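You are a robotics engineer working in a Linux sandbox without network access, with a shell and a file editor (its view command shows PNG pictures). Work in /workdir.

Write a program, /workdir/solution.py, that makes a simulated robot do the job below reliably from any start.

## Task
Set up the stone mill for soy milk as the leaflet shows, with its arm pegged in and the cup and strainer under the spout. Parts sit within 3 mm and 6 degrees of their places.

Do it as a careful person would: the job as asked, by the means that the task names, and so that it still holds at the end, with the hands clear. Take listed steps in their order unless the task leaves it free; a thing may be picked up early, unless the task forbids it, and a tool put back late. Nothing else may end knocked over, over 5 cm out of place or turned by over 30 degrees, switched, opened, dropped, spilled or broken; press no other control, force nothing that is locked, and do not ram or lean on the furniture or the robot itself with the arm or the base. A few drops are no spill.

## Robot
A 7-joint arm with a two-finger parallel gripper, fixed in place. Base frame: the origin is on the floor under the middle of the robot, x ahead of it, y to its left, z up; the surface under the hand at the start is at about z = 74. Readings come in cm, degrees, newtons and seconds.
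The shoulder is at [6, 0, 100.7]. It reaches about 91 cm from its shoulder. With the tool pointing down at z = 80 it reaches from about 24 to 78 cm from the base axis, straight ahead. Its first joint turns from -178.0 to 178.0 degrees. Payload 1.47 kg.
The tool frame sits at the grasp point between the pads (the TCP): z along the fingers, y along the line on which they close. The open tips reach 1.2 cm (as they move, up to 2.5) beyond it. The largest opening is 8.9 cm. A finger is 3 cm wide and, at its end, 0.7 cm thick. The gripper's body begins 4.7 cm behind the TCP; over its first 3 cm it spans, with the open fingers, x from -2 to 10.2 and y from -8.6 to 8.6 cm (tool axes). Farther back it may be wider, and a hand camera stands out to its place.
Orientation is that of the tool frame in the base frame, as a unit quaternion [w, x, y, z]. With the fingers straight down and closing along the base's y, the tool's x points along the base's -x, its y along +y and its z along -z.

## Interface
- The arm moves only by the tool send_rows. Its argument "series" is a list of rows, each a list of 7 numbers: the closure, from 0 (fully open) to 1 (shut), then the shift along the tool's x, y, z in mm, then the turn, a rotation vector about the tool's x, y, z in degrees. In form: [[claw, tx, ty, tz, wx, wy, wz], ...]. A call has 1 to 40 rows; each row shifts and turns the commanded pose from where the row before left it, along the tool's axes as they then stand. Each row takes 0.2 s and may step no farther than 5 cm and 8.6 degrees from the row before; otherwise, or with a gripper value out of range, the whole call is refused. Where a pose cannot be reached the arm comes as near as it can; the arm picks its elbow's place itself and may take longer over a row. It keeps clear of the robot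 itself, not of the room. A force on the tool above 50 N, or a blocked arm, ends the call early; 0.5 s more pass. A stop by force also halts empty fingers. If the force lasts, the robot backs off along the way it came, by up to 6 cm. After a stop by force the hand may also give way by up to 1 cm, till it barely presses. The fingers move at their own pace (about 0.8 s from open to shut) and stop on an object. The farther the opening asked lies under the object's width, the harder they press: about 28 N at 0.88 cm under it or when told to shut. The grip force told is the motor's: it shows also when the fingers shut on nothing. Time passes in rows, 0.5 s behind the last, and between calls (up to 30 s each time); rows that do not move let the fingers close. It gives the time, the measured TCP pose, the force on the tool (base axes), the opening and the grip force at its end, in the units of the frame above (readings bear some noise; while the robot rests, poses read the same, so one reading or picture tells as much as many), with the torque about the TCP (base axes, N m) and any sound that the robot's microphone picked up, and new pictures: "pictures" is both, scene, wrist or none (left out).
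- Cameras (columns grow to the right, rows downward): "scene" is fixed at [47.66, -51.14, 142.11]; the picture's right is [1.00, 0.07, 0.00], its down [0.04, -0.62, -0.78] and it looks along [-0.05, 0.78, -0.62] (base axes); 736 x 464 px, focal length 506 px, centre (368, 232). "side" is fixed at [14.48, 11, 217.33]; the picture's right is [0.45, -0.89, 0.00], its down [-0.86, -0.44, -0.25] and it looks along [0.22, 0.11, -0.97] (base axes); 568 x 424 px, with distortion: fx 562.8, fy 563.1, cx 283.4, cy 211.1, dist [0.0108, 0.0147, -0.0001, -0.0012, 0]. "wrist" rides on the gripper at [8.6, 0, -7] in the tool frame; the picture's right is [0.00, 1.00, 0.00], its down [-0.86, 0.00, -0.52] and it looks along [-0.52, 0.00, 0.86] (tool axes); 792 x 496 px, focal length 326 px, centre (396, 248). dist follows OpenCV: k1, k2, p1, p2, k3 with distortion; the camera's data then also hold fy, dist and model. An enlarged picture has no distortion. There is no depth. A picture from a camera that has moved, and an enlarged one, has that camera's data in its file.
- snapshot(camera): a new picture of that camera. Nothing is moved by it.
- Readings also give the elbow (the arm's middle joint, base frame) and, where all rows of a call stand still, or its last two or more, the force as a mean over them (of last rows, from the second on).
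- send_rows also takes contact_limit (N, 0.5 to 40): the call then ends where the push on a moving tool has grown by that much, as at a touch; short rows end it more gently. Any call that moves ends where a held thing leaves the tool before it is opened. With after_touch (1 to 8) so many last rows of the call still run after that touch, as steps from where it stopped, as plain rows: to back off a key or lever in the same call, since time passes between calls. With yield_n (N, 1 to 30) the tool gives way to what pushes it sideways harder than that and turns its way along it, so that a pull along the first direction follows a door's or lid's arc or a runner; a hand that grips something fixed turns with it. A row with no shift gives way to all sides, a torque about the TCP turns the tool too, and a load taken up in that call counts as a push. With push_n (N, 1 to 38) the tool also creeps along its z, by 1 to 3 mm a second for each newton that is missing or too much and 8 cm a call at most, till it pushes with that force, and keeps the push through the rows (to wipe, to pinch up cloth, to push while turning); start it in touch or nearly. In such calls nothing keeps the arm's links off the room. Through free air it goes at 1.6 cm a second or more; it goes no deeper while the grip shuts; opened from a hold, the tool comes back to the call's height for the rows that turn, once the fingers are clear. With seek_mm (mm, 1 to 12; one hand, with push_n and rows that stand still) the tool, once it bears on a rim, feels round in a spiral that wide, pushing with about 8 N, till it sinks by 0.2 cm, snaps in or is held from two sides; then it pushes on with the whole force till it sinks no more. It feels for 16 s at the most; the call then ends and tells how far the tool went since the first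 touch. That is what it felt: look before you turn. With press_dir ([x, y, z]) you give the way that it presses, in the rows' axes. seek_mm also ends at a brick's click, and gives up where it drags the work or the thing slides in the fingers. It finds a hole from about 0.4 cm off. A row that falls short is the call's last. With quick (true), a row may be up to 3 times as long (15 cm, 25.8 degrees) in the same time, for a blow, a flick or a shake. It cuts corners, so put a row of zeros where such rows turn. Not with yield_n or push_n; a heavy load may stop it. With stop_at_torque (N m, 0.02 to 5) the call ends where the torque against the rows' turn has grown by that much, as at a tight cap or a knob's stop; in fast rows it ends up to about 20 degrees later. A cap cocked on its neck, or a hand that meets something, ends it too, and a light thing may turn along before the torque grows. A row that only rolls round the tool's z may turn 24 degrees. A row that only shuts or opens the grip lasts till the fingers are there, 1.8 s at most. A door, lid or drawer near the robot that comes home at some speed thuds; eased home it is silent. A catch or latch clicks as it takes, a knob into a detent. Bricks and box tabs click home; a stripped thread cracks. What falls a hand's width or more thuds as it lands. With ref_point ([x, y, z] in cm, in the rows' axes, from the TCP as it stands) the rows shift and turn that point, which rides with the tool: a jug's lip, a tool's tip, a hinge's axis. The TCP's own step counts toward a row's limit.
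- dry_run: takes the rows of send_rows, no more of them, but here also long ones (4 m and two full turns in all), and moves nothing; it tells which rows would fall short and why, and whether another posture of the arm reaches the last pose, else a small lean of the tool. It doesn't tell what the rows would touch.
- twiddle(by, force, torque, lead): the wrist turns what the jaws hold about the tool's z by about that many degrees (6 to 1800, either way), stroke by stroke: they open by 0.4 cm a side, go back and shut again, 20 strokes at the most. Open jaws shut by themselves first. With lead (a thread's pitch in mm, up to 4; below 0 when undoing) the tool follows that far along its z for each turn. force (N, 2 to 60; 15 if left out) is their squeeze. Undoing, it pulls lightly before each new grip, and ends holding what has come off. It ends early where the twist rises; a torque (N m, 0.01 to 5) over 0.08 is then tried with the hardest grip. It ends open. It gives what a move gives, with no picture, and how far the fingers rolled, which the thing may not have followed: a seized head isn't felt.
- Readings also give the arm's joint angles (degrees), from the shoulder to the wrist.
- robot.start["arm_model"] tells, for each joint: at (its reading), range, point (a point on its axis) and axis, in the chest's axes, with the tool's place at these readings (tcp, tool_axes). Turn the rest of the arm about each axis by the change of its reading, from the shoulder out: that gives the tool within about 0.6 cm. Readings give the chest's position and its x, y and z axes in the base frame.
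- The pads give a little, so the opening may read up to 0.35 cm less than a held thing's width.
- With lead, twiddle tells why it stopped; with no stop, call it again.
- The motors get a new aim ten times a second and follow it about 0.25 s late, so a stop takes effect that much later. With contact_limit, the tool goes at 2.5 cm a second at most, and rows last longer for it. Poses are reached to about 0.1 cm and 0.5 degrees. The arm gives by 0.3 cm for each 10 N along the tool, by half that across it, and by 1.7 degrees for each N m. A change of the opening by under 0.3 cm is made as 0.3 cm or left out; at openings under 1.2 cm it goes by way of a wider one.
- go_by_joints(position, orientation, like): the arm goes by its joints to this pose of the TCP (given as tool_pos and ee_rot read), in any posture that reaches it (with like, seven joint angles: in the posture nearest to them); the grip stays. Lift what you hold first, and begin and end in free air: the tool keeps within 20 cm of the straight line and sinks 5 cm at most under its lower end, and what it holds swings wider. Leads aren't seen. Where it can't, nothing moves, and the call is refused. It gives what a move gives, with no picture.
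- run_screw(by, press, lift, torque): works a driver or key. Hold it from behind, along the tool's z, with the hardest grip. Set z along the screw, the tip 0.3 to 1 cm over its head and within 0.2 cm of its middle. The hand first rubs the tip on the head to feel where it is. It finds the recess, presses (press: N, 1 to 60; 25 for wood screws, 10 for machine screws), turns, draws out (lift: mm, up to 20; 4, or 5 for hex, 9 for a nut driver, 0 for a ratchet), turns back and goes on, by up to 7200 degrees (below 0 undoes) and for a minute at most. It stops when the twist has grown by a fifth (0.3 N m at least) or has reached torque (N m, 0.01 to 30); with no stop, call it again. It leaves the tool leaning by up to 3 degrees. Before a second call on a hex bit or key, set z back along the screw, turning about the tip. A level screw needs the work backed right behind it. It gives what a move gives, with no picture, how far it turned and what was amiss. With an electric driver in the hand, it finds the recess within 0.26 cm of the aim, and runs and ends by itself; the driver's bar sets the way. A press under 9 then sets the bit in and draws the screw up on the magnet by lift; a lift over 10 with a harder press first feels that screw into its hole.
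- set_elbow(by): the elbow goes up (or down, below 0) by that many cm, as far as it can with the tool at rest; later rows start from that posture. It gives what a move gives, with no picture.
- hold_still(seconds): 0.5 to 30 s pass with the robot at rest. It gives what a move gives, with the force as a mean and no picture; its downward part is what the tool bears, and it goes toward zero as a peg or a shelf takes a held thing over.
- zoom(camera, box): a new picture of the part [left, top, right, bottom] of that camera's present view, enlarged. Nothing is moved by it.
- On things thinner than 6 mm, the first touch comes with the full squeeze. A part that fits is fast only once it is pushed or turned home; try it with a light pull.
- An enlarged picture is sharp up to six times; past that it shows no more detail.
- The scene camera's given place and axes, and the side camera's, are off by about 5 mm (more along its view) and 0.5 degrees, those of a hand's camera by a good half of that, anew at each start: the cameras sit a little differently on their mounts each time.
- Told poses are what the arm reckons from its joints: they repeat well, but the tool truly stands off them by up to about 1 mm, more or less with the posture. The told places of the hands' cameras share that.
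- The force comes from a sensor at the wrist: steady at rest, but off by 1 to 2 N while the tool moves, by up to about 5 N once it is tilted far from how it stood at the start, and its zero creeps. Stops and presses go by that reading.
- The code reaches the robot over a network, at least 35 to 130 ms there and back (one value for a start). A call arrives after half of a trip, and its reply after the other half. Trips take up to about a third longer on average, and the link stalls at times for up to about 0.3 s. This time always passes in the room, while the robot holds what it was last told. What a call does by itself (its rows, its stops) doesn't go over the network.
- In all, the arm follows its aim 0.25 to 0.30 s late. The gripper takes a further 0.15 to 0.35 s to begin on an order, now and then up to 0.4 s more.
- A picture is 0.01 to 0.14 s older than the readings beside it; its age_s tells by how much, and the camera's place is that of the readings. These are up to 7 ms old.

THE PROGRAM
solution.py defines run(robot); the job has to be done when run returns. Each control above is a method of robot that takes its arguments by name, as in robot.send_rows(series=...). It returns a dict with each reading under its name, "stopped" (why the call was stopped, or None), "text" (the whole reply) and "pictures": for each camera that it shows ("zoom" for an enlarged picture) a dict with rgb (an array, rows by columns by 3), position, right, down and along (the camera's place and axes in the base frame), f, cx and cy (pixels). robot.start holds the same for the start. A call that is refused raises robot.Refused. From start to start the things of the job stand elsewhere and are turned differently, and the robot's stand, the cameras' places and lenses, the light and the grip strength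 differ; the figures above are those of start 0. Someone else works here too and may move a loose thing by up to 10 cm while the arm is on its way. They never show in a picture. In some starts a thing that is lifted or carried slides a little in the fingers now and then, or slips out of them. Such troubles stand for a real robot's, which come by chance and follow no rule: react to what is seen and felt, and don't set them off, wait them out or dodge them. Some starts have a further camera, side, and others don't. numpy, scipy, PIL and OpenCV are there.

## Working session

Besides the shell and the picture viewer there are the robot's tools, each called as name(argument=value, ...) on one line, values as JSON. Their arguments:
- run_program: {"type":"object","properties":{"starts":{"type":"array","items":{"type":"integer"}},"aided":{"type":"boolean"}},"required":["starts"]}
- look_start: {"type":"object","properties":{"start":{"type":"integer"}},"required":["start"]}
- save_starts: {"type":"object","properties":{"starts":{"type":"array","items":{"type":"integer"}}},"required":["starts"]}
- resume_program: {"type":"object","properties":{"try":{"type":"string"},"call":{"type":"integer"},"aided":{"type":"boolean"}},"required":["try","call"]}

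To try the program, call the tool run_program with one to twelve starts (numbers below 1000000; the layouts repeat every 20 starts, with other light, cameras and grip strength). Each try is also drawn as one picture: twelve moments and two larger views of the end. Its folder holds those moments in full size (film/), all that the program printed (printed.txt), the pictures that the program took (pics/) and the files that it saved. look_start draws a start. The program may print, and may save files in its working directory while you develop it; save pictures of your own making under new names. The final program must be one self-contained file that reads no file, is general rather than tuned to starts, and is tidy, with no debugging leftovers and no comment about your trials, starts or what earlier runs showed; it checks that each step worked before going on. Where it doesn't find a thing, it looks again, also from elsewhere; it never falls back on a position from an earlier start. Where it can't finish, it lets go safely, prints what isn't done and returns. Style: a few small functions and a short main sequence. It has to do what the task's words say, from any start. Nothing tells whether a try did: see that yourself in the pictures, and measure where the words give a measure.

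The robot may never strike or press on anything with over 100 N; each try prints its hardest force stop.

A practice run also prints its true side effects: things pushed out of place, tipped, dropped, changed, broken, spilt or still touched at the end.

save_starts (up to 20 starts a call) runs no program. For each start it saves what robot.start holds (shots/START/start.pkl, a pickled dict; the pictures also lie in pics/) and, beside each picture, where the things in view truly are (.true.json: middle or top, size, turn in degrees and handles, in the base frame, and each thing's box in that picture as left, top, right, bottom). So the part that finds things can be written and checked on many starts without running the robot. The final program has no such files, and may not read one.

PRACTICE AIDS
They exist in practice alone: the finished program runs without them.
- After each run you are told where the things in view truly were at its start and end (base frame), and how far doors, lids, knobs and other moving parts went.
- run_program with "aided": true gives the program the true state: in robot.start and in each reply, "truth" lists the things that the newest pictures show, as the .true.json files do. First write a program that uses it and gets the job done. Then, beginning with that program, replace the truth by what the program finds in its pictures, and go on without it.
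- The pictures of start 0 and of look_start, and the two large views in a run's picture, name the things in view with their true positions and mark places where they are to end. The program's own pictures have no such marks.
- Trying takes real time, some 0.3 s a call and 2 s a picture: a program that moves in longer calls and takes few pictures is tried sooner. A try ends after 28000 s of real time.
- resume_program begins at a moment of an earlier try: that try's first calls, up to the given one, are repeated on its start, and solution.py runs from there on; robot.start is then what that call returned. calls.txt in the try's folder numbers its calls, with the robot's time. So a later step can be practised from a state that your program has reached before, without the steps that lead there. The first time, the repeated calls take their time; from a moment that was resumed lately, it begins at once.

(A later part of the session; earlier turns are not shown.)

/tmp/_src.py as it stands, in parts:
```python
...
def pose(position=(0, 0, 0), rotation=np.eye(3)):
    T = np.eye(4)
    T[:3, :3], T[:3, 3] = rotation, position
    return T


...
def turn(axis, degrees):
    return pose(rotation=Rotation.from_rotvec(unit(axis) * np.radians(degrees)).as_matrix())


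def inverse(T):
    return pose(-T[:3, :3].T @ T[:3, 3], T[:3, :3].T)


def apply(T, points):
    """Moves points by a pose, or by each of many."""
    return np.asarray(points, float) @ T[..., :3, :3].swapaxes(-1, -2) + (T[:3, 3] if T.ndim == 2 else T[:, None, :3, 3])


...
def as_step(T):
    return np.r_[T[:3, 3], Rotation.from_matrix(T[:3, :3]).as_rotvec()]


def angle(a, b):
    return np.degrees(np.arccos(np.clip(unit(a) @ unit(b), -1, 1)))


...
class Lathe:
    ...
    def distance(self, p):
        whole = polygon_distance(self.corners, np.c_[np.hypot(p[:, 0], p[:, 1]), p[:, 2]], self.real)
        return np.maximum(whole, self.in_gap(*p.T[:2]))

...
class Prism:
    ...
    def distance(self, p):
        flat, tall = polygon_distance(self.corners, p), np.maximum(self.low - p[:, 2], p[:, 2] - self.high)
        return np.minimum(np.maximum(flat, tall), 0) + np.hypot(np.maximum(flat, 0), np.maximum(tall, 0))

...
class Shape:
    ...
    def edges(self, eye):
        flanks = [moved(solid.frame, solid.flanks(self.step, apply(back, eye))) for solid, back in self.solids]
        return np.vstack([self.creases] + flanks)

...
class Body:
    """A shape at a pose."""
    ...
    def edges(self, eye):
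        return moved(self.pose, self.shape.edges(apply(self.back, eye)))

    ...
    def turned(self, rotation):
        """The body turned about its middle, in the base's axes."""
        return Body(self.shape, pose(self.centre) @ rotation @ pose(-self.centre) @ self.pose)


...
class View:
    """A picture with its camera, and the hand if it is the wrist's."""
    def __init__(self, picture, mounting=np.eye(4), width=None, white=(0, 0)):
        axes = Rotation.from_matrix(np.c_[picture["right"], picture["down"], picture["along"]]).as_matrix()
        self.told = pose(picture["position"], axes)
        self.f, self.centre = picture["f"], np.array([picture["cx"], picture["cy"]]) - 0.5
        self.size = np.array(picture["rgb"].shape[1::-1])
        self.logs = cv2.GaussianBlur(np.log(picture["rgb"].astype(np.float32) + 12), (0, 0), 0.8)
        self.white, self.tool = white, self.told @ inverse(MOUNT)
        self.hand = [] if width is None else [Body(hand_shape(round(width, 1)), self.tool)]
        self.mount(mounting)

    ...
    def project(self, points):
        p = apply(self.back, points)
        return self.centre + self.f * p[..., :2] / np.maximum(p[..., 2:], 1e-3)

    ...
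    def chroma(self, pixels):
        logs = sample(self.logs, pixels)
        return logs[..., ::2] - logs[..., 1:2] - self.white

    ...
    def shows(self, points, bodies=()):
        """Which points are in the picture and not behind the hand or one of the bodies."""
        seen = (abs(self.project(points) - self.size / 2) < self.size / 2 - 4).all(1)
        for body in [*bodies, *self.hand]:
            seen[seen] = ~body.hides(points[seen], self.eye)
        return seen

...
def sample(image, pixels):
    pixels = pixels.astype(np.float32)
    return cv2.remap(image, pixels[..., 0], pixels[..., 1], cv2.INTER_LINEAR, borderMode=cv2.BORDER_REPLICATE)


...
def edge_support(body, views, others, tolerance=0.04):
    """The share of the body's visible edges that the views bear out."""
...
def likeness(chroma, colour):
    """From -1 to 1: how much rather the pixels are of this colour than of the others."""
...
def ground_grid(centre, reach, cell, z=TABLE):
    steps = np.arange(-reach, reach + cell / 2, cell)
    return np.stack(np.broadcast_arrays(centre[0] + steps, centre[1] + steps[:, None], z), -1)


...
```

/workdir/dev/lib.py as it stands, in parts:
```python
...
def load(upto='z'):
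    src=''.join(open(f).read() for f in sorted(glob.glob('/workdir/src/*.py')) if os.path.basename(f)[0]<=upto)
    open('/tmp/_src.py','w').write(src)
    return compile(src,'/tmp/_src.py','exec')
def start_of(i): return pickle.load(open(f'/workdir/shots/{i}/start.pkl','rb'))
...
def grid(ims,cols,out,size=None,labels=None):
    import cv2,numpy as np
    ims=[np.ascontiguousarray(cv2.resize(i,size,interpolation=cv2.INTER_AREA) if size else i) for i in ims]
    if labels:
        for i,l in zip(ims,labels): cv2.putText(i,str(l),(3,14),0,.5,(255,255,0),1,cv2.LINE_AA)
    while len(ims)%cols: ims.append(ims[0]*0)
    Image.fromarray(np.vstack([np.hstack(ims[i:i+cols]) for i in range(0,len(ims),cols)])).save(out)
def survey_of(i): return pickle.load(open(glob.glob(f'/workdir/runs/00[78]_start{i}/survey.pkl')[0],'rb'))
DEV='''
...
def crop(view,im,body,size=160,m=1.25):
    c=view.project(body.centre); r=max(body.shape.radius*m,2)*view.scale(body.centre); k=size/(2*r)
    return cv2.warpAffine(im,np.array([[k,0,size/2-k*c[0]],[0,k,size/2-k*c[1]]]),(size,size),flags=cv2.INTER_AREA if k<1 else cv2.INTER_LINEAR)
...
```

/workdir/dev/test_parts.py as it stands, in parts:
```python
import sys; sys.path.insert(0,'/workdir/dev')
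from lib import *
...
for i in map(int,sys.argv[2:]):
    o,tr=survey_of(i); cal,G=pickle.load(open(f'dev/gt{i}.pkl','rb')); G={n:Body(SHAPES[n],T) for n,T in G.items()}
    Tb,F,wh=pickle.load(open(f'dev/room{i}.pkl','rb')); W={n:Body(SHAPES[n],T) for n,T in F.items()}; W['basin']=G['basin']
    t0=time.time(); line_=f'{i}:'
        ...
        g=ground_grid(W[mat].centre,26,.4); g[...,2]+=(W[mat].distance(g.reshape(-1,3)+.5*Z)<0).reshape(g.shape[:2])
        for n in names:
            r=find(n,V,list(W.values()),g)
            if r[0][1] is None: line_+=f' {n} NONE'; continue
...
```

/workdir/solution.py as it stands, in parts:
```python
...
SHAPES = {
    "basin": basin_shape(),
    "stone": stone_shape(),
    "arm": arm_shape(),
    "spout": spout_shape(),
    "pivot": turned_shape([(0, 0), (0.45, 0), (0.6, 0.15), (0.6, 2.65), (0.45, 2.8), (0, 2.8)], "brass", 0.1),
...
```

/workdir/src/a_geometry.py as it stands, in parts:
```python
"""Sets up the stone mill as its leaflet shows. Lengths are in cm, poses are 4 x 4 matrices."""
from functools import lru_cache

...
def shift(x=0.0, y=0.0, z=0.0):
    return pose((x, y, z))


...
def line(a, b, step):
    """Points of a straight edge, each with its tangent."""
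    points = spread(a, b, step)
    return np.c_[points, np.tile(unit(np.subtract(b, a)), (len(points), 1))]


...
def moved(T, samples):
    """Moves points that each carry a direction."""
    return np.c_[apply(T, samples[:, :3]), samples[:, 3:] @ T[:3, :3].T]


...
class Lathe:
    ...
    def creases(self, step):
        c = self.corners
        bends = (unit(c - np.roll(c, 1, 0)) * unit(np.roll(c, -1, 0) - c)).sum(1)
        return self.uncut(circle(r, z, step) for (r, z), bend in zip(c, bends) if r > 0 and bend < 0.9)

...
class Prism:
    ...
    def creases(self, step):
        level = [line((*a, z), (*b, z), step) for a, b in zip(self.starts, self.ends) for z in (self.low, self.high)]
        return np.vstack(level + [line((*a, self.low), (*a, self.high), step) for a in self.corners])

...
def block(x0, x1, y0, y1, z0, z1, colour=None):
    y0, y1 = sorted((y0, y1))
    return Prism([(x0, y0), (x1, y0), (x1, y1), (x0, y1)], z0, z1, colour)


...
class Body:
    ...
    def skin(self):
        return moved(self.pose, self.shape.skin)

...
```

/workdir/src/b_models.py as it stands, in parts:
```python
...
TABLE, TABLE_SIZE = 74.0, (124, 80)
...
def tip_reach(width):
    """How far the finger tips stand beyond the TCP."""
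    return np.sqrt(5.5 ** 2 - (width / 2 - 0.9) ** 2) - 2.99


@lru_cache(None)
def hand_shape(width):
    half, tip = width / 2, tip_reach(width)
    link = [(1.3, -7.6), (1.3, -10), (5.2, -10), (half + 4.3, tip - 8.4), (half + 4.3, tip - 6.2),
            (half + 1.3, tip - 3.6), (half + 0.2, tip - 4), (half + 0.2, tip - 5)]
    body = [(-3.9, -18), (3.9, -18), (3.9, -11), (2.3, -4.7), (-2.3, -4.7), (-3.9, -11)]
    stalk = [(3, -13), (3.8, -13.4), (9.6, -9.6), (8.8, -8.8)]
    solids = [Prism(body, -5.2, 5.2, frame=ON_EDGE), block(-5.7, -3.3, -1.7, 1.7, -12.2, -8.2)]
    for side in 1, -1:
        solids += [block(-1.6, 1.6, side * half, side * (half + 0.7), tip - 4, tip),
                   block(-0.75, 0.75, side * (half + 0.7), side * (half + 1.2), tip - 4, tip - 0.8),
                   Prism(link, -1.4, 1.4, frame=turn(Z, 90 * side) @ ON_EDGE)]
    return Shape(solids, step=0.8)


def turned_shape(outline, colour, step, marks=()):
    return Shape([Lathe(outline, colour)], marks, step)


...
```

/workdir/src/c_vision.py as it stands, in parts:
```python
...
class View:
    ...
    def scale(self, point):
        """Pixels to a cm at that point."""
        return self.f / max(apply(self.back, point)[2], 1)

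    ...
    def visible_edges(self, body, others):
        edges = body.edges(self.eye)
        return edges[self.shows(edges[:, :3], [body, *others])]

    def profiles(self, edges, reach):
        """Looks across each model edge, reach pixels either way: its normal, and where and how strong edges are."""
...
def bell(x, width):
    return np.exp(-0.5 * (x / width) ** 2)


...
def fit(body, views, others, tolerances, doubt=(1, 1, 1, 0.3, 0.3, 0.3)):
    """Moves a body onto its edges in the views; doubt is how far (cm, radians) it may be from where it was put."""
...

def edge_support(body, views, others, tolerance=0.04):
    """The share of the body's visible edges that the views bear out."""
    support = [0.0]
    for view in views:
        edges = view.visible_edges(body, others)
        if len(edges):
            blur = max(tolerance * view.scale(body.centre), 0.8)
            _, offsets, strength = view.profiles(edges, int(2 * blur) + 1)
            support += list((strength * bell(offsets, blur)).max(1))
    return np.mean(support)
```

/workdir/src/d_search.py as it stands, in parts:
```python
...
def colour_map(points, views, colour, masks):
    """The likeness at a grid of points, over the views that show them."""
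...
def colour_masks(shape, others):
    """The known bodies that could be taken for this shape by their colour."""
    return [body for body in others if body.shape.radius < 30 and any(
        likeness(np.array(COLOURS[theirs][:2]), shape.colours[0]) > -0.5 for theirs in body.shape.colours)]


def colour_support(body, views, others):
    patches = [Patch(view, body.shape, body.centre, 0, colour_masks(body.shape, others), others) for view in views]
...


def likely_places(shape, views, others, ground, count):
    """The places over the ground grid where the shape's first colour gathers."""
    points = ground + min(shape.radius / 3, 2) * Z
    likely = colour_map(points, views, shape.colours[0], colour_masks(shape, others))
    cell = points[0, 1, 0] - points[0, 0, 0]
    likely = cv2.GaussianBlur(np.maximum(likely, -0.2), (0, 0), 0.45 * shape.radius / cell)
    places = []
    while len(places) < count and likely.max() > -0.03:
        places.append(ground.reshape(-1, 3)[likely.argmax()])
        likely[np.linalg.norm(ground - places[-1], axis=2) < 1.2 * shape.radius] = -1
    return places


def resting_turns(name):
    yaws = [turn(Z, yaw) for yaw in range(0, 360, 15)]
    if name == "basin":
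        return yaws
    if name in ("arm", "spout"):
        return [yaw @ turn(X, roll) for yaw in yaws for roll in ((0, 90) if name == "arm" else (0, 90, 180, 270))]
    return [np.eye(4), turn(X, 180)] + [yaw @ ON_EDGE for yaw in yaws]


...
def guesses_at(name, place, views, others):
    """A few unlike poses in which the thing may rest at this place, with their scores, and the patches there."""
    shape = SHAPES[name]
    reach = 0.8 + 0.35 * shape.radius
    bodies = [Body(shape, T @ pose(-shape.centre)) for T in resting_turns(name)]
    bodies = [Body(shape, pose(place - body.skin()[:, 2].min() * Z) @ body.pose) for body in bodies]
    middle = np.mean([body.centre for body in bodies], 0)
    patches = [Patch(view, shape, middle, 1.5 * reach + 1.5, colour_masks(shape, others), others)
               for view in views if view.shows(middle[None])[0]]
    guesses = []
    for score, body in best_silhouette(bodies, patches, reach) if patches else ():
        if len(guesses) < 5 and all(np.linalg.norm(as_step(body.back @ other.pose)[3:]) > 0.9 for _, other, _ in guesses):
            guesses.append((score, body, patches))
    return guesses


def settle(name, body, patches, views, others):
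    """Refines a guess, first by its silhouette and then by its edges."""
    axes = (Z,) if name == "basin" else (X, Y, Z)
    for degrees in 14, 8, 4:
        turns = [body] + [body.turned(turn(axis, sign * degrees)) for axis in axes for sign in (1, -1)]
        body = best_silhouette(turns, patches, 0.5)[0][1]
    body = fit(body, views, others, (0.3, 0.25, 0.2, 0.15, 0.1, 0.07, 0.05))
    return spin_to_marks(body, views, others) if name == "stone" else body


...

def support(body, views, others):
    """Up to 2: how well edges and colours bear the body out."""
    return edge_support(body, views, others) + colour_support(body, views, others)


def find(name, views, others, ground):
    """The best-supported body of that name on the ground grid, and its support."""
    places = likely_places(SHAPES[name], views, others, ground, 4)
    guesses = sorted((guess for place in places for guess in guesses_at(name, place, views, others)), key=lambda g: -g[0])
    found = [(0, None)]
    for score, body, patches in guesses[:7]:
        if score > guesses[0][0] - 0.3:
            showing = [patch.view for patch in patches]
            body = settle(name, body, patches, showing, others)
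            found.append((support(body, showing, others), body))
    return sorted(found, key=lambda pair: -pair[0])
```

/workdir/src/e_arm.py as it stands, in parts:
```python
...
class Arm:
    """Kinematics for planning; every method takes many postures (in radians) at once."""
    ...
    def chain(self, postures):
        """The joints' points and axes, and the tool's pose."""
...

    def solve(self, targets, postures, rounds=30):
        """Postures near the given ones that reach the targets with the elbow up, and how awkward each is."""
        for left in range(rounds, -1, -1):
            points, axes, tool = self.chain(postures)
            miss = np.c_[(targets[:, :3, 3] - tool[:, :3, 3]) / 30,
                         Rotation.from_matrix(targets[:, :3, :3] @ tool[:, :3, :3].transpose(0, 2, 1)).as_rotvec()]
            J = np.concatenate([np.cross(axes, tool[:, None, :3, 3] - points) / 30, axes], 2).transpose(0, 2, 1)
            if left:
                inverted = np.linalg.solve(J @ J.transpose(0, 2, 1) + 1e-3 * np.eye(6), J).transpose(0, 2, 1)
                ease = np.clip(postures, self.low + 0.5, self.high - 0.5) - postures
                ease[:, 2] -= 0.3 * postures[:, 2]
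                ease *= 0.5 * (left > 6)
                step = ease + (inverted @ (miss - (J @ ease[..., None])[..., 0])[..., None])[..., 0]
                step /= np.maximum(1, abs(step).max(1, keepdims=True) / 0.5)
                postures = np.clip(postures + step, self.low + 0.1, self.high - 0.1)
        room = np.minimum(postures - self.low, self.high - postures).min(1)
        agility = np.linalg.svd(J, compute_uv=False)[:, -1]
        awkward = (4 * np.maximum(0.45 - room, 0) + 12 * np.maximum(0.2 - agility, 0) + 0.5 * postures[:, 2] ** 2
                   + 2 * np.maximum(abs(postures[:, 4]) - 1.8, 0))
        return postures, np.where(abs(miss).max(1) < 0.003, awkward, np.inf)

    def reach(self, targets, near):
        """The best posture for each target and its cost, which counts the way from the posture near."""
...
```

```bash
cd /workdir && python3 - <<'E'
s=open('src/d_search.py').read()
a=s.index('def likely_places'); b=s.index('def resting_turns')
s=s[:a]+'''def likely_places(shape, views, others, ground, count):
    """The places over the ground grid where the shape's first colour gathers."""
    masks, cell = colour_masks(shape, others), ground[0, 1, 0] - ground[0, 0, 0]
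    likely = sum(colour_map(ground + share * shape.radius * Z, views, shape.colours[0], masks) for share in (0.2, 0.5, 0.9))
    likely = cv2.GaussianBlur(np.maximum(likely, 0), (0, 0), 0.4 * shape.radius / cell)
    places, least = [], max(0.2 * likely.max(), 0.01)
    while len(places) < count and likely.max() > least:
        places.append(ground.reshape(-1, 3)[likely.argmax()])
        likely[np.linalg.norm(ground - places[-1], axis=2) < 1.2 * shape.radius] = 0
    return places


'''+s[b:]
a=s.index('def settle'); 
s=s[:a]+'''def support(body, views, others):
    """Up to 2: how well edges and colours bear the body out."""
    return edge_support(body, views, others) + colour_support(body, views, others)


def best_fit(bodies, views, others):
    """The support and the body that comes out best when each is fitted to its edges."""
    fitted = [fit(body, views, others, (0.35, 0.25, 0.2, 0.15, 0.1, 0.07, 0.05)) for body in bodies]
    return max(((support(body, views, others), body) for body in fitted), key=lambda pair: pair[0])


def twins(name, body):
    """The poses that this one is easily mistaken for."""
    flip = {"handle": X, "peg": X, "spout": Z, "arm": Z}.get(name)
    return [] if flip is None else [body.turned(turn(body.pose[:3, :3] @ flip, 180))]


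def polish(name, body, views, others):
    """Tries leaning the body each way for as long as that fits the views better."""
    best = best_fit([body] + twins(name, body), views, others)
    for _ in range(0 if name == "basin" else 4):
        body = best[1]
        leaned = best_fit([body.turned(turn(axis, degrees)) for axis in (X, Y) for degrees in (-14, 14)], views, others)
        if leaned[0] < best[0] + 0.01:
            break
        best = leaned
    if name == "stone":
        spins = [Body(body.shape, best[1].pose @ turn(Z, degrees)) for degrees in range(0, 360, 4)]
        body = fit(max(spins, key=lambda spun: edge_support(spun, views, others, 0.08)), views, others, (0.1, 0.07, 0.05))
        best = support(body, views, others), body
    return best


def find(name, views, others, ground):
    """The best-supported body of that name on the ground grid, after its support."""
    places = likely_places(SHAPES[name], views, others, ground, 4)
    guesses = sorted((guess for place in places for guess in guesses_at(name, place, views, others)), key=lambda g: -g[0])
    found = [(*best_fit([body], showing, others), showing) for score, body, showing in guesses[:10]
             if score > guesses[0][0] - 0.3]
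    if not found:
        return 0, None
    _, body, showing = max(found, key=lambda entry: entry[0])
    return polish(name, body, showing, others)
'''
s=s.replace('''        if len(guesses) < 5 and all(np.linalg.norm(as_step(body.back @ other.pose)[3:]) > 0.9 for _, other, _ in guesses):
            guesses.append((score, body, patches))''','''        fresh = all(np.linalg.norm(as_step(body.back @ other.pose)[3:]) > 0.9 for _, other, _ in guesses)
        if fresh and len(guesses) < 4 or np.allclose(body.pose[:3, :3], np.eye(3)):
            guesses.append((score, body, [patch.view for patch in patches]))''')
s=s.replace("with their scores, and the patches there.","with their scores and the views of it.")
open('src/d_search.py','w').write(s)
s=open('dev/test_parts.py').read()
s=s.replace("r=find(n,V,list(W.values()),g)","r=[find(n,V,list(W.values()),g)]")
open('dev/test_parts.py','w').write(s)
E
cat > dev/both.sh <<'E'
#!/bin/bash
# usage: both.sh script  -> runs on all 20 layouts in two processes
(python3 $1 /tmp/o1.png $(seq 0 9) > /tmp/l1 2>&1 &  python3 $1 /tmp/o2.png $(seq 10 19) > /tmp/l2 2>&1; wait); cat /tmp/l1 /tmp/l2 | sed 's/np.float64//g'
E
chmod +x dev/both.sh; dev/both.sh dev/test_parts.py
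```

```text
0: sto 1.23 [BAD 1.5 180 gt 1.21] arm 1.49 han 1.08 [BAD 0.5 4 gt 1.12] peg 1.19 [BAD 0.7 3 gt 1.18] piv 1.23 str 1.38 cup 1.16 hop 1.38 spo 1.59 28 s
1: sto 1.32 [BAD 1.6 178 gt 1.39] arm 1.58 han 1.33 peg 0.72 [BAD 25.2 106 gt 1.60] piv 1.33 str 1.50 cup 1.21 hop 1.44 spo 1.58 30 s
2: sto 1.36 [BAD 1.5 180 gt 1.28] arm 1.38 han 1.45 [BAD 0.1 5 gt 1.27] peg 1.46 piv 1.34 [BAD 0.0 9 gt 1.25] str 1.42 cup 1.12 hop 1.40 spo 1.61 26 s
3: sto 1.25 [BAD 1.6 178 gt 1.31] arm 1.48 han 1.35 peg 0.57 [BAD 3.2 3 gt 1.53] piv 1.50 str 1.54 cup 1.20 hop 1.52 spo 1.67 26 s
4: sto 1.41 [BAD 1.5 180 gt 1.31] arm 1.56 han 1.31 peg 1.46 piv 1.41 str 1.38 cup 1.08 hop 1.34 spo 1.45 21 s
5: sto 1.29 [BAD 1.6 177 gt 1.39] arm 1.64 han 1.38 peg 1.35 piv 1.56 str 1.51 cup 1.24 hop 1.40 spo 1.67 23 s
6: sto 1.42 [BAD 1.5 180 gt 1.33] arm 1.60 han 1.58 peg 0.63 [BAD 25.7 109 gt 1.51] piv 1.50 str 1.51 cup 1.06 [BAD 0.5 11 gt 1.05] hop 1.53 spo 1.64 28 s
7: sto 1.35 arm 1.50 han 1.35 peg 1.44 piv 1.46 str 1.51 cup 1.12 [BAD 0.2 5 gt 1.24] hop 1.47 spo 1.60 25 s
8: sto 1.41 [BAD 1.5 180 gt 1.30] arm 1.48 han 1.45 peg 1.10 [BAD 0.4 13 gt 1.18] piv 1.44 str 1.50 cup 1.13 hop 1.40 spo 1.64 30 s
9: sto 1.27 [BAD 1.4 180 gt 1.16] arm 0.98 [BAD 0.1 179 gt 1.29] han 1.27 peg 0.66 [BAD 32.2 16 gt 1.23] piv 1.23 [BAD 0.2 9 gt 1.17] str 1.51 cup 1.21 hop 1.47 spo 1.62 29 s
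10: sto 1.43 [BAD 1.5 180 gt 1.33] arm 1.52 [BAD 0.2 7 gt 1.43] han 1.48 [BAD 0.1 174 gt 1.08] peg 1.44 piv 1.31 [BAD 0.2 6 gt 1.26] str 1.51 cup 1.21 hop 1.38 spo 1.61 26 s
11: sto 1.49 [BAD 1.5 180 gt 1.39] arm 1.12 [BAD 0.1 178 gt 1.49] han 1.36 peg 1.50 piv 1.54 str 1.51 cup 1.25 hop 1.48 spo 1.63 28 s
12: sto 1.49 [BAD 1.5 180 gt 1.41] arm 1.55 han 1.56 peg 1.58 piv 1.58 str 1.57 cup 1.07 [BAD 0.2 10 gt 1.28] hop 1.49 spo 1.62 24 s
13: sto 1.44 [BAD 1.5 180 gt 1.35] arm 1.52 han 1.26 peg 1.49 [BAD 0.1 5 gt 1.19] piv 1.44 str 1.55 cup 1.00 hop 1.52 spo 1.60 27 s
14: sto 1.42 [BAD 1.5 180 gt 1.32] arm 1.57 han 1.51 [BAD 0.2 175 gt 1.08] peg 1.52 piv 1.32 str 1.43 cup 1.22 hop 1.49 spo 1.56 21 s
15: sto 1.28 [BAD 1.5 180 gt 1.23] arm 1.63 han 1.34 peg 1.48 piv 1.42 [BAD 0.2 10 gt 1.36] str 1.50 cup 1.23 hop 1.50 spo 1.65 20 s
16: sto 1.40 [BAD 1.5 180 gt 1.34] arm 1.48 han 1.35 peg 1.46 piv 1.36 str 1.41 cup 1.13 hop 1.35 spo 1.55 24 s
17: sto 1.52 [BAD 1.5 180 gt 1.43] arm 1.13 [BAD 0.8 57 gt 1.66] han 1.44 peg 1.56 piv 1.55 str 1.58 cup 1.07 hop 1.55 spo 1.65 23 s
18: sto 1.47 [BAD 1.5 180 gt 1.37] arm 1.64 han 1.52 peg 1.61 piv 1.46 str 1.53 cup 1.20 hop 1.53 spo 1.56 26 s
19: sto 1.44 [BAD 1.5 180 gt 1.38] arm 1.56 han 1.36 peg 1.42 [BAD 0.1 5 gt 1.07] piv 1.39 str 1.41 cup 1.23 hop 1.37 spo 1.57 [BAD 0.2 0 gt 1.57] 28 s
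```

```bash
cd /workdir && cat > /tmp/t.py <<'E'
import sys; sys.path.insert(0,'/workdir/dev')
from lib import *
exec(load()); exec(DEV)
ims=[]
for i in (1,3,6,9):
    o,tr=survey_of(i); cal,G=pickle.load(open(f'dev/gt{i}.pkl','rb')); G={n:Body(SHAPES[n],T) for n,T in G.items()}
    Tb,F,wh=pickle.load(open(f'dev/room{i}.pkl','rb')); W={n:Body(SHAPES[n],T) for n,T in F.items()}
    for n in('basin','stone','arm','handle'): W[n]=G[n]
    zs=[z for t,z,r in o if t=='left']; V=[View(z,cal,8.87,wh) for z in zs]
    g=ground_grid(W['rack'].centre,26,.4); g[...,2]+=(W['rack'].distance(g.reshape(-1,3)+.5*Z)<0).reshape(g.shape[:2])
    O=list(W.values())
    pl=likely_places(SHAPES['peg'],V,O,g,4); print(i,[(p-G['peg'].centre).round(1).tolist() for p in pl])
    for p in pl: print('   ',[(round(s,2),np.linalg.norm(b.centre-G['peg'].centre).round(1).item(),round(angle(b.pose[:3,2],G['peg'].pose[:3,2]))) for s,b,_ in guesses_at('peg',p,V,O)])
    for v,z in zip(V,zs):
        ims.append(crop(v,z['rgb'],G['peg'],160,2)); l=likeness(v.chroma(np.mgrid[:792,:496].T),'bamboo'); ims.append(crop(v,np.repeat(((l+1)*127).astype(np.uint8)[...,None],3,2),G['peg'],160,2))
grid(ims,8,'/tmp/o.png')
E
python3 /tmp/t.py | sed 's/np.float32//g'
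```

```text
1 [[21.7, -8.9, -2.3], [23.3, -11.3, -2.3], [18.9, -9.3, -2.3], [9.3, 23.1, -2.3]]
    [(np.float64(0.21), 22.0, 90), (np.float64(0.21), 22.8, 90), (np.float64(0.19), 24.2, 0), (np.float64(0.18), 24.6, 90)]
    [(np.float64(0.18), 24.2, 0), (np.float64(0.17), 24.7, 90), (np.float64(0.16), 24.7, 180), (np.float64(0.16), 25.6, 90)]
    [(np.float64(0.29), 20.3, 90), (np.float64(0.23), 20.6, 90), (np.float64(0.15), 21.9, 90), (np.float64(0.14), 21.9, 0)]
    [(np.float64(0.25), 24.9, 90), (np.float64(0.21), 26.0, 90), (np.float64(0.18), 26.0, 180), (np.float64(0.18), 26.1, 90), (np.float64(0.14), 25.6, 0)]
3 [[1.0, -7.7, -2.3], [0.6, -3.7, -2.3], [-3.4, -24.1, -2.3], [1.4, -23.3, -2.3]]
    [(np.float64(0.38), 8.1, 90), (np.float64(0.33), 7.7, 90), (np.float64(0.3), 8.2, 0), (np.float64(0.29), 8.2, 180)]
    [(np.float64(0.29), 4.3, 90), (np.float64(0.23), 4.1, 90), (np.float64(0.23), 3.5, 180), (np.float64(0.2), 3.3, 0)]
    [(np.float64(0.12), 24.3, 90), (np.float64(0.12), 23.7, 180), (np.float64(0.11), 24.2, 90), (np.float64(0.1), 22.6, 90), (np.float64(0.1), 23.5, 0)]
    [(np.float64(0.22), 23.2, 90), (np.float64(0.21), 25.1, 90), (np.float64(0.14), 23.6, 90), (np.float64(0.14), 22.9, 180), (np.float64(0.13), 21.9, 0)]
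6 [[13.5, 32.8, -2.3], [11.9, 30.4, -2.3], [10.3, 27.6, -2.3], [8.7, 25.2, -2.3]]
    [(np.float64(0.3), 34.6, 90), (np.float64(0.28), 34.6, 89), (np.float64(0.26), 34.9, 91), (np.float64(0.25), 37.0, 89), (np.float64(0.23), 33.9, 1)]
    [(np.float64(0.33), 31.5, 90), (np.float64(0.28), 33.1, 89), (np.float64(0.28), 31.0, 179), (np.float64(0.27), 30.7, 1)]
    [(np.float64(0.25), 27.9, 179), (np.float64(0.25), 27.4, 1), (np.float64(0.22), 27.7, 91), (np.float64(0.21), 27.9, 90)]
    [(np.float64(0.3), 25.5, 89), (np.float64(0.27), 27.1, 91), (np.float64(0.27), 25.9, 179), (np.float64(0.26), 27.0, 1)]
9 [[27.1, -17.4, -1.7], [25.1, -19.4, -1.7], [28.3, 15.4, -1.7], [29.9, -17.4, -1.7]]
    [(np.float64(0.22), 31.0, 42), (np.float64(0.22), 30.5, 138), (np.float64(0.19), 30.8, 90), (np.float64(0.18), 32.8, 117), (np.float64(0.17), 30.0, 90)]
    [(np.float64(0.22), 30.7, 33), (np.float64(0.21), 31.1, 162), (np.float64(0.19), 31.0, 90), (np.float64(0.18), 31.5, 90)]
    [(np.float64(0.32), 31.9, 12), (np.float64(0.31), 33.6, 48), (np.float64(0.29), 33.3, 117), (np.float64(0.28), 31.9, 177), (np.float64(0.2), 30.2, 90)]
    [(np.float64(0.22), 34.7, 78), (np.float64(0.2), 35.4, 102), (np.float64(0.18), 36.0, 153), (np.float64(0.17), 32.5, 42), (np.float64(0.17), 33.7, 90)]
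```

View /tmp/o.png

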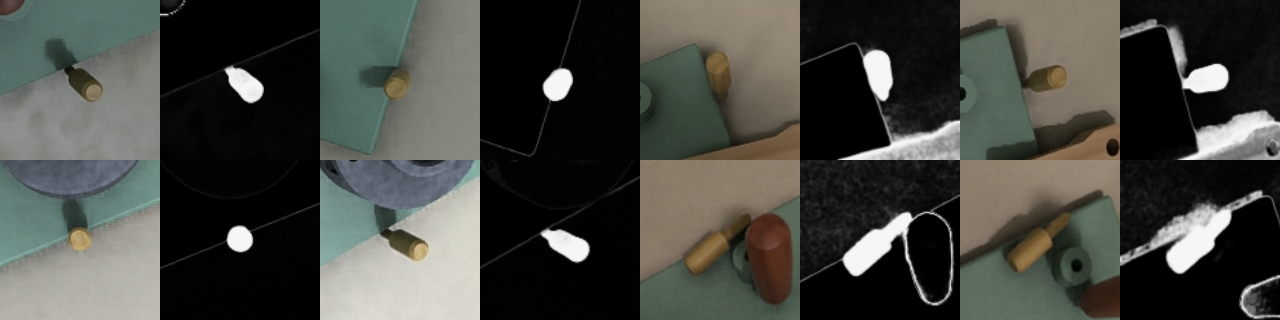

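```bash
cd /workdir && python3 - <<'E'
s=open('src/d_search.py').read()
s=s.replace('''    likely = sum(colour_map(ground + share * shape.radius * Z, views, shape.colours[0], masks) for share in (0.2, 0.5, 0.9))
    likely = cv2.GaussianBlur(np.maximum(likely, 0), (0, 0), 0.4 * shape.radius / cell)
    places, least = [], max(0.2 * likely.max(), 0.01)
''','''    blobs = []
    for height in 0.25, 0.6, 1, 1.4:
        likely = np.maximum(colour_map(ground + height * shape.radius * Z, views, shape.colours[0], masks), 0) ** 2
        narrow, wide = (cv2.GaussianBlur(likely, (0, 0), share * shape.radius / cell) for share in (0.3, 0.7))
        blobs.append(narrow - wide)
    likely = np.max(blobs, 0)
    places, least = [], max(0.2 * likely.max(), 0.01)
''')
s=s.replace("others, ground, 4)","others, ground, 6)")
a=s.index('def twins'); 
s=s[:a]+'''def rivals(name, body):
    """The poses that this one is easily mistaken for."""
    leaned = [body.turned(turn(axis, degrees)) for axis in (X, Y) for degrees in (-13, 13)]
    own_turns = {"handle": [(X, 180)], "peg": [(X, 180)], "spout": [(Z, 180)], "arm": [(Z, 180), (X, 30), (X, -30)]}
    return leaned + [body.turned(turn(body.pose[:3, :3] @ axis, degrees)) for axis, degrees in own_turns.get(name, ())]


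def polish(name, best, views, others):
    """Goes on to a rival pose for as long as one fits the views better."""
    for _ in range(0 if name == "basin" else 4):
        rival = best_fit(rivals(name, best[1]), views, others)
        if rival[0] < best[0] + 0.01:
            break
        best = rival
    if name == "stone":
        spins = [Body(SHAPES[name], best[1].pose @ turn(Z, degrees)) for degrees in range(0, 360, 4)]
        body = fit(max(spins, key=lambda spun: edge_support(spun, views, others, 0.08)), views, others, (0.1, 0.07, 0.05))
        best = support(body, views, others), body
    return best


def find(name, views, others, ground):
    """The best-supported body of that name on the ground grid, after its support."""
    places = likely_places(SHAPES[name], views, others, ground, 6)
    guesses = sorted((guess for place in places for guess in guesses_at(name, place, views, others)), key=lambda g: -g[0])
    fits = [(best_fit([body], showing, others), showing) for score, body, showing in guesses[:10]
            if score > guesses[0][0] - 0.3]
    fits.sort(key=lambda entry: -entry[0][0])
    return max([(0, None)] + [polish(name, *entry, others) for entry in fits[:2]], key=lambda pair: pair[0])
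'''
open('src/d_search.py','w').write(s)
s=open('src/c_vision.py').read()
a=s.index('def edge_support')
s=s[:a]+'''def edge_support(body, views, others, tolerance=0.04):
    """How well the views bear out the body's edges, counted up where more of them show."""
    support, usual = [0.0], 0.6 * len(views) * len(body.shape.creases)
    for view in views:
        edges = view.visible_edges(body, others)
        if len(edges):
            blur = max(tolerance * view.scale(body.centre), 0.8)
            _, offsets, strength = view.profiles(edges, int(2 * blur) + 1)
            support += list((strength * bell(offsets, blur)).max(1))
    return np.mean(support) * (len(support) / usual) ** 0.5
'''
open('src/c_vision.py','w').write(s)
s=open('dev/test_parts.py').read()
s=s.replace("        for n in names:","        g[(abs(apply(inverse(Tb),g)[...,:2])>(62,40)).any(2),2]=-1e3\n        for n in names:")
open('dev/test_parts.py','w').write(s)
E
dev/both.sh dev/test_parts.py
```

```text
0: sto 1.28 arm 1.51 han 1.19 peg 1.36 [BAD 0.6 4 gt 1.29] piv 1.40 [BAD 0.2 4 gt 1.36] str 1.33 cup 1.20 hop 1.37 spo 1.50 41 s
1: sto 1.47 arm 1.60 han 1.52 peg 1.80 piv 1.50 str 1.47 cup 1.25 hop 1.41 spo 1.55 47 s
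2: sto 1.33 arm 1.39 [BAD 0.2 12 gt 1.38] han 1.67 [BAD 0.1 5 gt 1.45] peg 1.66 piv 1.46 [BAD 0.1 8 gt 1.36] str 1.40 cup 1.16 hop 1.38 spo 1.58 40 s
3: sto 1.38 arm 1.52 han 1.54 peg 1.73 piv 1.72 str 1.51 cup 1.24 [BAD 1.9 3 gt 1.16] hop 1.49 spo 1.63 41 s
4: sto 1.37 [BAD 0.0 170 gt 1.36] arm 1.57 han 1.49 peg 1.69 piv 1.61 str 1.37 cup 1.12 hop 1.32 spo 1.43 40 s
5: sto 1.41 arm 1.66 han 1.57 peg 1.59 piv 1.78 str 1.48 cup 1.28 hop 1.37 spo 1.60 41 s
6: sto 1.39 arm 1.63 han 1.88 peg 1.71 piv 1.72 str 1.49 cup 1.03 [BAD 0.3 2 gt 1.09] hop 1.52 spo 1.61 36 s
7: sto 1.42 arm 1.52 han 1.52 peg 1.62 piv 1.65 str 1.48 cup 1.14 [BAD 0.1 5 gt 1.26] hop 1.45 spo 1.56 29 s
8: sto 1.35 [BAD 0.0 45 gt 1.35] arm 1.51 [BAD 0.1 6 gt 1.48] han 1.64 peg 1.31 [BAD 0.4 13 gt 1.36] piv 1.64 str 1.48 cup 1.11 hop 1.39 spo 1.60 37 s
9: sto 1.18 arm 1.37 han 1.45 [BAD 0.2 1 gt 1.43] peg 1.43 piv 1.35 [BAD 0.2 9 gt 1.32] str 1.49 cup 1.24 hop 1.44 spo 1.56 35 s
10: sto 1.39 [BAD 0.0 39 gt 1.39] arm 1.55 [BAD 0.2 6 gt 1.45] han 1.74 [BAD 0.1 174 gt 1.23] peg 1.67 piv 1.53 str 1.48 cup 1.24 hop 1.36 spo 1.56 40 s
11: sto 1.46 arm 1.53 han 1.54 peg 1.78 piv 1.76 str 1.49 cup 1.29 hop 1.46 spo 1.59 47 s
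12: sto 1.48 arm 1.52 han 1.83 peg 1.89 piv 1.81 str 1.54 cup 1.17 hop 1.47 spo 1.58 34 s
13: sto 1.41 arm 1.55 han 1.43 peg 1.75 [BAD 0.1 5 gt 1.39] piv 1.67 str 1.53 cup 1.07 [BAD 0.1 4 gt 1.24] hop 1.50 spo 1.54 41 s
14: sto 1.34 arm 1.59 han 1.75 [BAD 0.2 175 gt 1.23] peg 1.79 piv 1.51 str 1.41 cup 1.26 hop 1.46 spo 1.53 37 s
15: sto 1.29 arm 1.65 han 1.51 peg 1.78 piv 1.58 [BAD 0.2 8 gt 1.51] str 1.48 cup 1.27 hop 1.47 spo 1.59 40 s
16: sto 1.38 [BAD 0.0 46 gt 1.38] arm 1.49 han 1.54 peg 1.70 [BAD 0.1 4 gt 1.47] piv 1.53 str 1.39 cup 1.16 hop 1.33 spo 1.52 39 s
17: sto 1.50 arm 1.42 [BAD 0.0 73 gt 1.69] han 1.64 peg 1.81 piv 1.76 str 1.55 cup 1.09 hop 1.53 spo 1.62 29 s
18: sto 1.42 [BAD 0.0 165 gt 1.43] arm 1.67 han 1.79 peg 1.92 piv 1.66 str 1.51 cup 1.25 hop 1.49 spo 1.53 37 s
19: sto 1.44 arm 1.58 han 1.53 peg 1.66 [BAD 0.1 5 gt 1.22] piv 1.60 str 1.39 cup 1.26 hop 1.34 spo 1.50 39 s
```

```bash
cd /workdir && cat > /tmp/t.py <<'E'
import sys; sys.path.insert(0,'/workdir/dev')
from lib import *
exec(load()); exec(DEV)
ims=[]
for i,n in ((4,'stone'),(8,'stone'),(10,'stone'),(3,'cup'),(17,'arm'),(0,'peg')):
    o,tr=survey_of(i); cal,G=pickle.load(open(f'dev/gt{i}.pkl','rb')); G={n:Body(SHAPES[n],T) for n,T in G.items()}
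    zs=[z for t,z,r in o if t==('right' if n=='cup' else 'left')]; V=[View(z,cal,8.87) for z in zs]
    for v,z in zip(V,zs):
        ims.append(crop(v,(255*(z['rgb']/255.)**.7).astype(np.uint8),G[n],220,1.0))
grid(ims,6,'/tmp/o.png')
E
python3 /tmp/t.py
```

```text
(no output)
```

View /tmp/o.png

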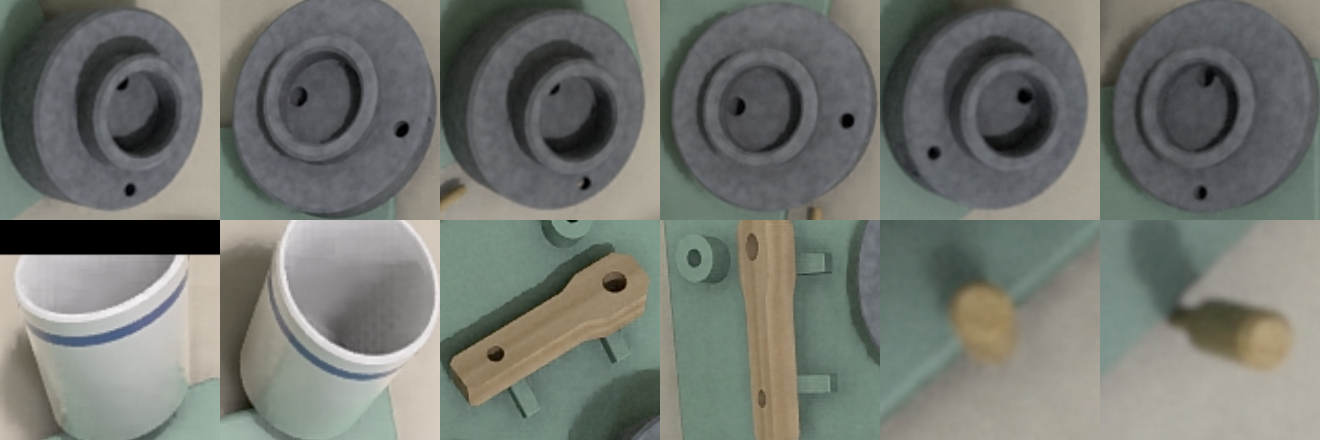

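```bash
cd /workdir && python3 - <<'E'
s=open('src/d_search.py').read()
a=s.index('    if name == "stone":\n        spins'); b=s.index('def find(name')
s=s[:a]+'''    return spun_to_holes(best[1], views, others) if name == "stone" else best


def spun_to_holes(stone, views, others):
    """The stone turned about its axis till its two holes lie on dark spots, after its support."""
    spins, darkness = np.array([stone.pose @ turn(Z, degrees) for degrees in range(0, 360, 3)]), 0
    for view in views:
        for spots in apply(spins, [(3.75, 0, 3.6), (-1.13, 0, 3.55)]).swapaxes(0, 1):
            green = sample(view.logs, view.project(spots)[None])[0, :, 1]
            darkness += (np.median(green) - green) * view.shows(spots, [stone, *others])
    stone = fit(Body(stone.shape, spins[darkness.argmax()]), views, others, (0.1, 0.07, 0.05))
    return support(stone, views, others), stone


'''+s[b:]
open('src/d_search.py','w').write(s)
s=open('src/b_models.py').read()
s=s.replace('''    stalk = [(3, -13), (3.8, -13.4), (9.6, -9.6), (8.8, -8.8)]
''','')
s=s.replace('''def turned_shape(''','''@lru_cache(None)
def hand_points(width):
    """Points on the ends of the fingers, and on the rest of the hand with its camera."""
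    shape = hand_shape(width)
    fine = np.vstack([moved(solid.frame, solid.creases(0.35)) for solid, _ in shape.solids])[:, :3]
    camera = np.vstack([block(8.1, 10.5, -1.2, 1.2, -9.6, -7).creases(1.2), line((3.6, 0, -12), (9, 0, -8.4), 1)])
    coarse = np.vstack([shape.creases, shape.skin[::3], camera])[:, :3]
    ends = tip_reach(width) - 3.5
    return np.vstack([fine[fine[:, 2] > ends], coarse[coarse[:, 2] > ends]]), coarse[coarse[:, 2] <= ends]


def turned_shape(''')
s+='''
# In the leaflet's order: what each part sits on, its pose there, how deep it goes in, how far it may be let fall.
Seat = namedtuple("Seat", "on pose depth fall")
SEATS = {
    "pivot": Seat("basin", shift(z=10.3), 1.5, 0.7),
    "stone": Seat("basin", shift(z=11.8) @ turn(Z, -90), 1.3, 0),
    "arm": Seat("stone", shift(1.85, 0, 2.085), 2.85, 0),
    "peg": Seat("stone", shift(3.75, 0, 1.6), 2, 0.5),
    "handle": Seat("arm", shift(8.2, 0, -0.645), 1.3, 0),
    "hopper": Seat("stone", shift(z=3.55), 1.55, 0),
    "cup": Seat("basin", shift(13.8, 0, 1.6), 0.7, 0),
    "strainer": Seat("cup", shift(z=3.25), 1.95, 0),
    "spout": Seat("basin", shift(9.05, 0, 9), 1.43, 0.3),
}
SPINS = np.array([turn(Z, degrees) for degrees in range(0, 360, 15)])
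SYMMETRIES = dict.fromkeys(SEATS, SPINS) | {
    "pivot": np.vstack([SPINS, SPINS @ shift(z=2.8) @ turn(X, 180)]),
    "arm": np.array([np.eye(4), turn(X, 180)]), "stone": SPINS[:1], "spout": SPINS[:1]}
'''
open('src/b_models.py','w').write(s)
s=open('src/a_geometry.py').read()
s=s.replace("from functools import lru_cache","from collections import namedtuple\nfrom functools import lru_cache")
open('src/a_geometry.py','w').write(s)
s=open('src/e_arm.py').read()
s=s.replace('''    def solve(self''','''    def links(self, postures):
        """Points along the middle of the arm, from the elbow to the hand."""
        points, _, tool = self.chain(postures)
        ends = np.concatenate([points[:, 3:], apply(tool, [(0, 0, -22)])], 1)
        return np.concatenate([ends[:, :-1] + share * np.diff(ends, axis=1) for share in np.linspace(0, 1, 4)], 1)

    def solve(self''')
s=s.replace('''+ 2 * np.maximum(abs(postures[:, 4]) - 1.8, 0))''','''+ 2 * np.maximum(abs(postures[:, 4]) - 1.8, 0) + 3 * np.maximum(-0.5 - postures[:, 1], 0))''')
open('src/e_arm.py','w').write(s)
E
cat > src/f_plan.py <<'E'


# ---------------------------------------------------------------- planning

Grasp = namedtuple("Grasp", "cost tool width")


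class Relief:
    """The heights of everything in the room, with the wall behind the table and the cabinet at its left end."""
    CELL, CORNER = 0.15, np.array([-75, -100])

    def __init__(self, table, bodies, floor=TABLE):
        self.back, self.grown = inverse(table), {}
        self.heights = np.full((1100, 1000), floor, np.float32)
        left, rear = self.cells(apply(table, (1 - TABLE_SIZE[0] / 2, TABLE_SIZE[1] / 2 - 1, 0)))
        if bodies:
            self.heights[:left], self.heights[:, rear:] = 300, 300
        for body in bodies:
            points = apply(body.pose, np.vstack([body.shape.skin, body.shape.creases])[:, :3])
            np.maximum.at(self.heights, self.cells(points), points[:, 2])

    def cells(self, points):
        flat = (points @ self.back[:2, :3].T + (self.back[:2, 3] - self.CORNER)) / self.CELL
        return tuple(np.clip(flat[..., k].astype(np.int32), 0, self.heights.shape[k] - 1) for k in (0, 1))

    def top(self, points, margin):
        """The height of the highest thing within the margin of each point."""
        if margin not in self.grown:
            size = 2 * round(margin / self.CELL) + 1
            kernel = cv2.getStructuringElement(cv2.MORPH_ELLIPSE if 0.3 < margin < 3 else cv2.MORPH_RECT, (size, size))
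            self.grown[margin] = cv2.dilate(self.heights, kernel)
        return self.grown[margin][self.cells(points)]

    def rise(self, points, margin):
        """How far each set of points must rise to keep the margin."""
        return (self.top(points, margin) - points[..., 2]).max(-1) + 0.8 * margin

    def hand_rise(self, tools, width, margins=(0.15, 0.6)):
        points = hand_points(round(min(width, 8.8), 1))
        return np.max([self.rise(apply(tools, part), margin) for part, margin in zip(points, margins)], 0)


def pinches(shape, turned):
    """The ways in which the pads can take the shape with the tool turned like this."""
    x, y, z, _, facing, _ = moved(inverse(turned), shape.skin).T
    pace, found = max(0.25, shape.radius / 10), []
    for middle in np.arange(x.min() - 1, x.max() + 1, pace):
        for tip in np.arange(z.min() + 0.45, z.min() + 5.5, 0.7 * pace):
            half = abs(y[(abs(x - middle) < 1.7) & (z < tip + 0.1)]).max(initial=0)
            touch = (abs(x - middle) < 1.45) & (tip - 3.5 < z) & (z < tip - 0.2) & (y > half - 0.05) & (facing > 0.97)
            if touch.sum() > 2 and half < 3.5:
                centre = np.array([x[touch].mean(), 0, z[touch].mean()])
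                extent = np.hypot(np.ptp(x[touch]), np.ptp(z[touch])) + shape.step
                lever = np.linalg.norm(apply(turned, centre) - shape.centre)
                inset = min(1.5 - abs(centre[0] - middle), tip - 0.15 - centre[2])
                cost = 1 / extent + 0.1 * lever + 0.2 / inset + 0.05 * abs(tip - 1.3 - centre[2])
                found.append(Grasp(cost, turned @ shift(middle, 0, tip - tip_reach(2 * half)), round(2 * half, 1)))
    return found


@lru_cache(None)
def grasps(name):
    """The grasps of a part, as tool poses in its frame, in groups of one orientation."""
    flat = name in ("arm", "spout")
    groups = [pinches(SHAPES[name], turn(Y, 180 + lean)) for lean in range(-165 if flat else 0, 181, 15)]
    groups = [sorted(group, key=lambda grasp: grasp.cost) for group in groups if group]
    return [[grasp._replace(tool=spin @ grasp.tool @ roll) for grasp in group] for group in groups
            for roll in (np.eye(4), turn(Z, 180)) for spin in (SPINS if name == "stone" else SPINS[:1])]


def stance_costs(arm, near, relief, tools):
    """The posture for each tool pose and its cost, which is infinite if the arm can't work there."""
    tilt = np.degrees(np.arccos(np.clip(-tools[:, 2, 2], -1, 1)))
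    postures, costs, fair = np.zeros((len(tools), 7)), np.full(len(tools), np.inf), tilt < 95
    if fair.any():
        postures[fair], costs[fair] = arm.reach(tools[fair], near)
        costs[relief.rise(arm.links(postures), 8) > 0] = np.inf
    return postures, costs + 0.008 * tilt


class Site:
    """The equivalent poses in which a part lies or is to lie, and the cost of having the hand on it there."""

    def __init__(self, poses, shape, table, others, fall=0.0, slide=np.zeros(3)):
        self.poses, self.fall, self.slide = poses, fall, pose(slide)
        self.without = Relief(table, others)
        self.alone = Relief(table, [Body(shape, poses[0])])

    def rise(self, tools, width, gap):
        """How far the hand must stay above the tool poses to shut and open there."""
        rise = self.without.hand_rise(tools, width)
        for relief, at in (self.without, tools), (self.alone, tools), (self.without, self.slide @ tools):
            fair = rise <= self.fall
            if fair.any() and (at is tools or self.slide[:3, 3].any()):
                rise[fair] = np.maximum(rise[fair], relief.hand_rise(at[fair], width + 2 * gap))
        return rise

    def costs(self, grasp, gap, among):
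        """The cost of the lack of room for the hand, at the poses among the given ones."""
        tools, costs = self.poses[among] @ grasp.tool, np.full(len(self.poses), np.inf)
        rise = self.rise(tools, grasp.width, gap)
        fair = rise <= self.fall
        if fair.any():
            tight = self.without.hand_rise(tools[fair], grasp.width + 2 * gap, (0.45, 1.5))
            costs[np.flatnonzero(among)[fair]] = np.maximum(rise[fair], 0) + 0.5 * np.clip(tight, 0, 1.2)
        return costs


def plan_grasp(name, sites, arm, near, noise):
    """The cheapest grasp that serves at all the sites: its cost, itself, the fingers' gap, the first site's pose."""
    best = np.inf, None, None, None
    for group in grasps(name):
        if any((site.poses @ group[0].tool)[:, 2, 2].min() > 0.08 for site in sites):
            continue
        stances = [stance_costs(arm, near, site.without, site.poses @ group[0].tool)[1] + noise(len(site.poses))
                   for site in sites]
        for grasp in group[:60]:
            for gap, extra in (0.8, 0), (0.45, 0.5):
                total, spare, picked = grasp.cost + extra, sum(stance.min() for stance in stances), []
                for site, stance in zip(sites, stances):
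                    if total + spare < best[0]:
                        costs = stance + site.costs(grasp, gap, stance - stance.min() < best[0] - total - spare)
                        total, spare = total + costs.min(), spare - stance.min()
                        picked.append(site.poses[costs.argmin()])
                if len(picked) == len(sites) and total < best[0]:
                    best = total, grasp, gap, picked[0]
    return best
E
cat > dev/test_plan.py <<'E'
import sys; sys.path.insert(0,'/workdir/dev')
from lib import *
exec(load('f')); exec(DEV)
for i in map(int,sys.argv[2:]):
    cal,G=pickle.load(open(f'dev/gt{i}.pkl','rb')); Tb,F,wh=pickle.load(open(f'dev/room{i}.pkl','rb'))
    W={n:Body(SHAPES[n],T) for n,T in (F|G).items()}; s=start_of(i); arm=Arm(s); near=np.radians(s['joint angles'])
    out=f'{i}:'; t0=time.time()
    for n,seat in SEATS.items():
        O=[b for k,b in W.items() if k!=n]; goal=W[seat.on].pose@seat.pose
        sites=[Site(W[n].pose@SYMMETRIES[n],SHAPES[n],Tb,O),Site(goal@SYMMETRIES[n],SHAPES[n],Tb,O,seat.fall,3.4*goal[:3,0]*(n=='arm'))]
        t1=time.time(); c,g,gap,P=plan_grasp(n,sites,arm,near,lambda k:0)
        if g is None:
            out+=f' {n[:3]} NONE({plan_grasp(n,sites[:1],arm,near,lambda k:0)[0]:.1f})'
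        else: out+=f' {n[:3]} {c:.1f}/{g.cost:.1f}'+('n' if gap<.5 else '')+f' {angle((P@g.tool)[:3,2],-Z):.0f}>{min(angle((T@g.tool)[:3,2],-Z) for T in sites[1].poses):.0f}'
        W[n]=Body(SHAPES[n],goal)
    print(out,round(time.time()-t0),'s',flush=True)
E
timeout 500 python3 dev/test_plan.py x 0 2
```

```text
0: piv NONE(1.0) sto 2.1/1.5 2>0 arm 4.6/1.0 45>45 peg 2.3/0.8 16>15 han 1.1/0.6 1>0 hop 1.5/1.0 1>0 cup 2.1/1.2 15>15 str NONE(1.2) spo NONE(1.3) 25 s
2: piv NONE(inf) sto 1.9/1.5 0>0 arm NONE(1.2) peg 2.2/0.8 15>15 han 1.8/0.7 5>75 hop 1.4/0.9 15>15 cup 2.0/1.2 15>15 str NONE(1.1) spo NONE(1.1) 21 s
```

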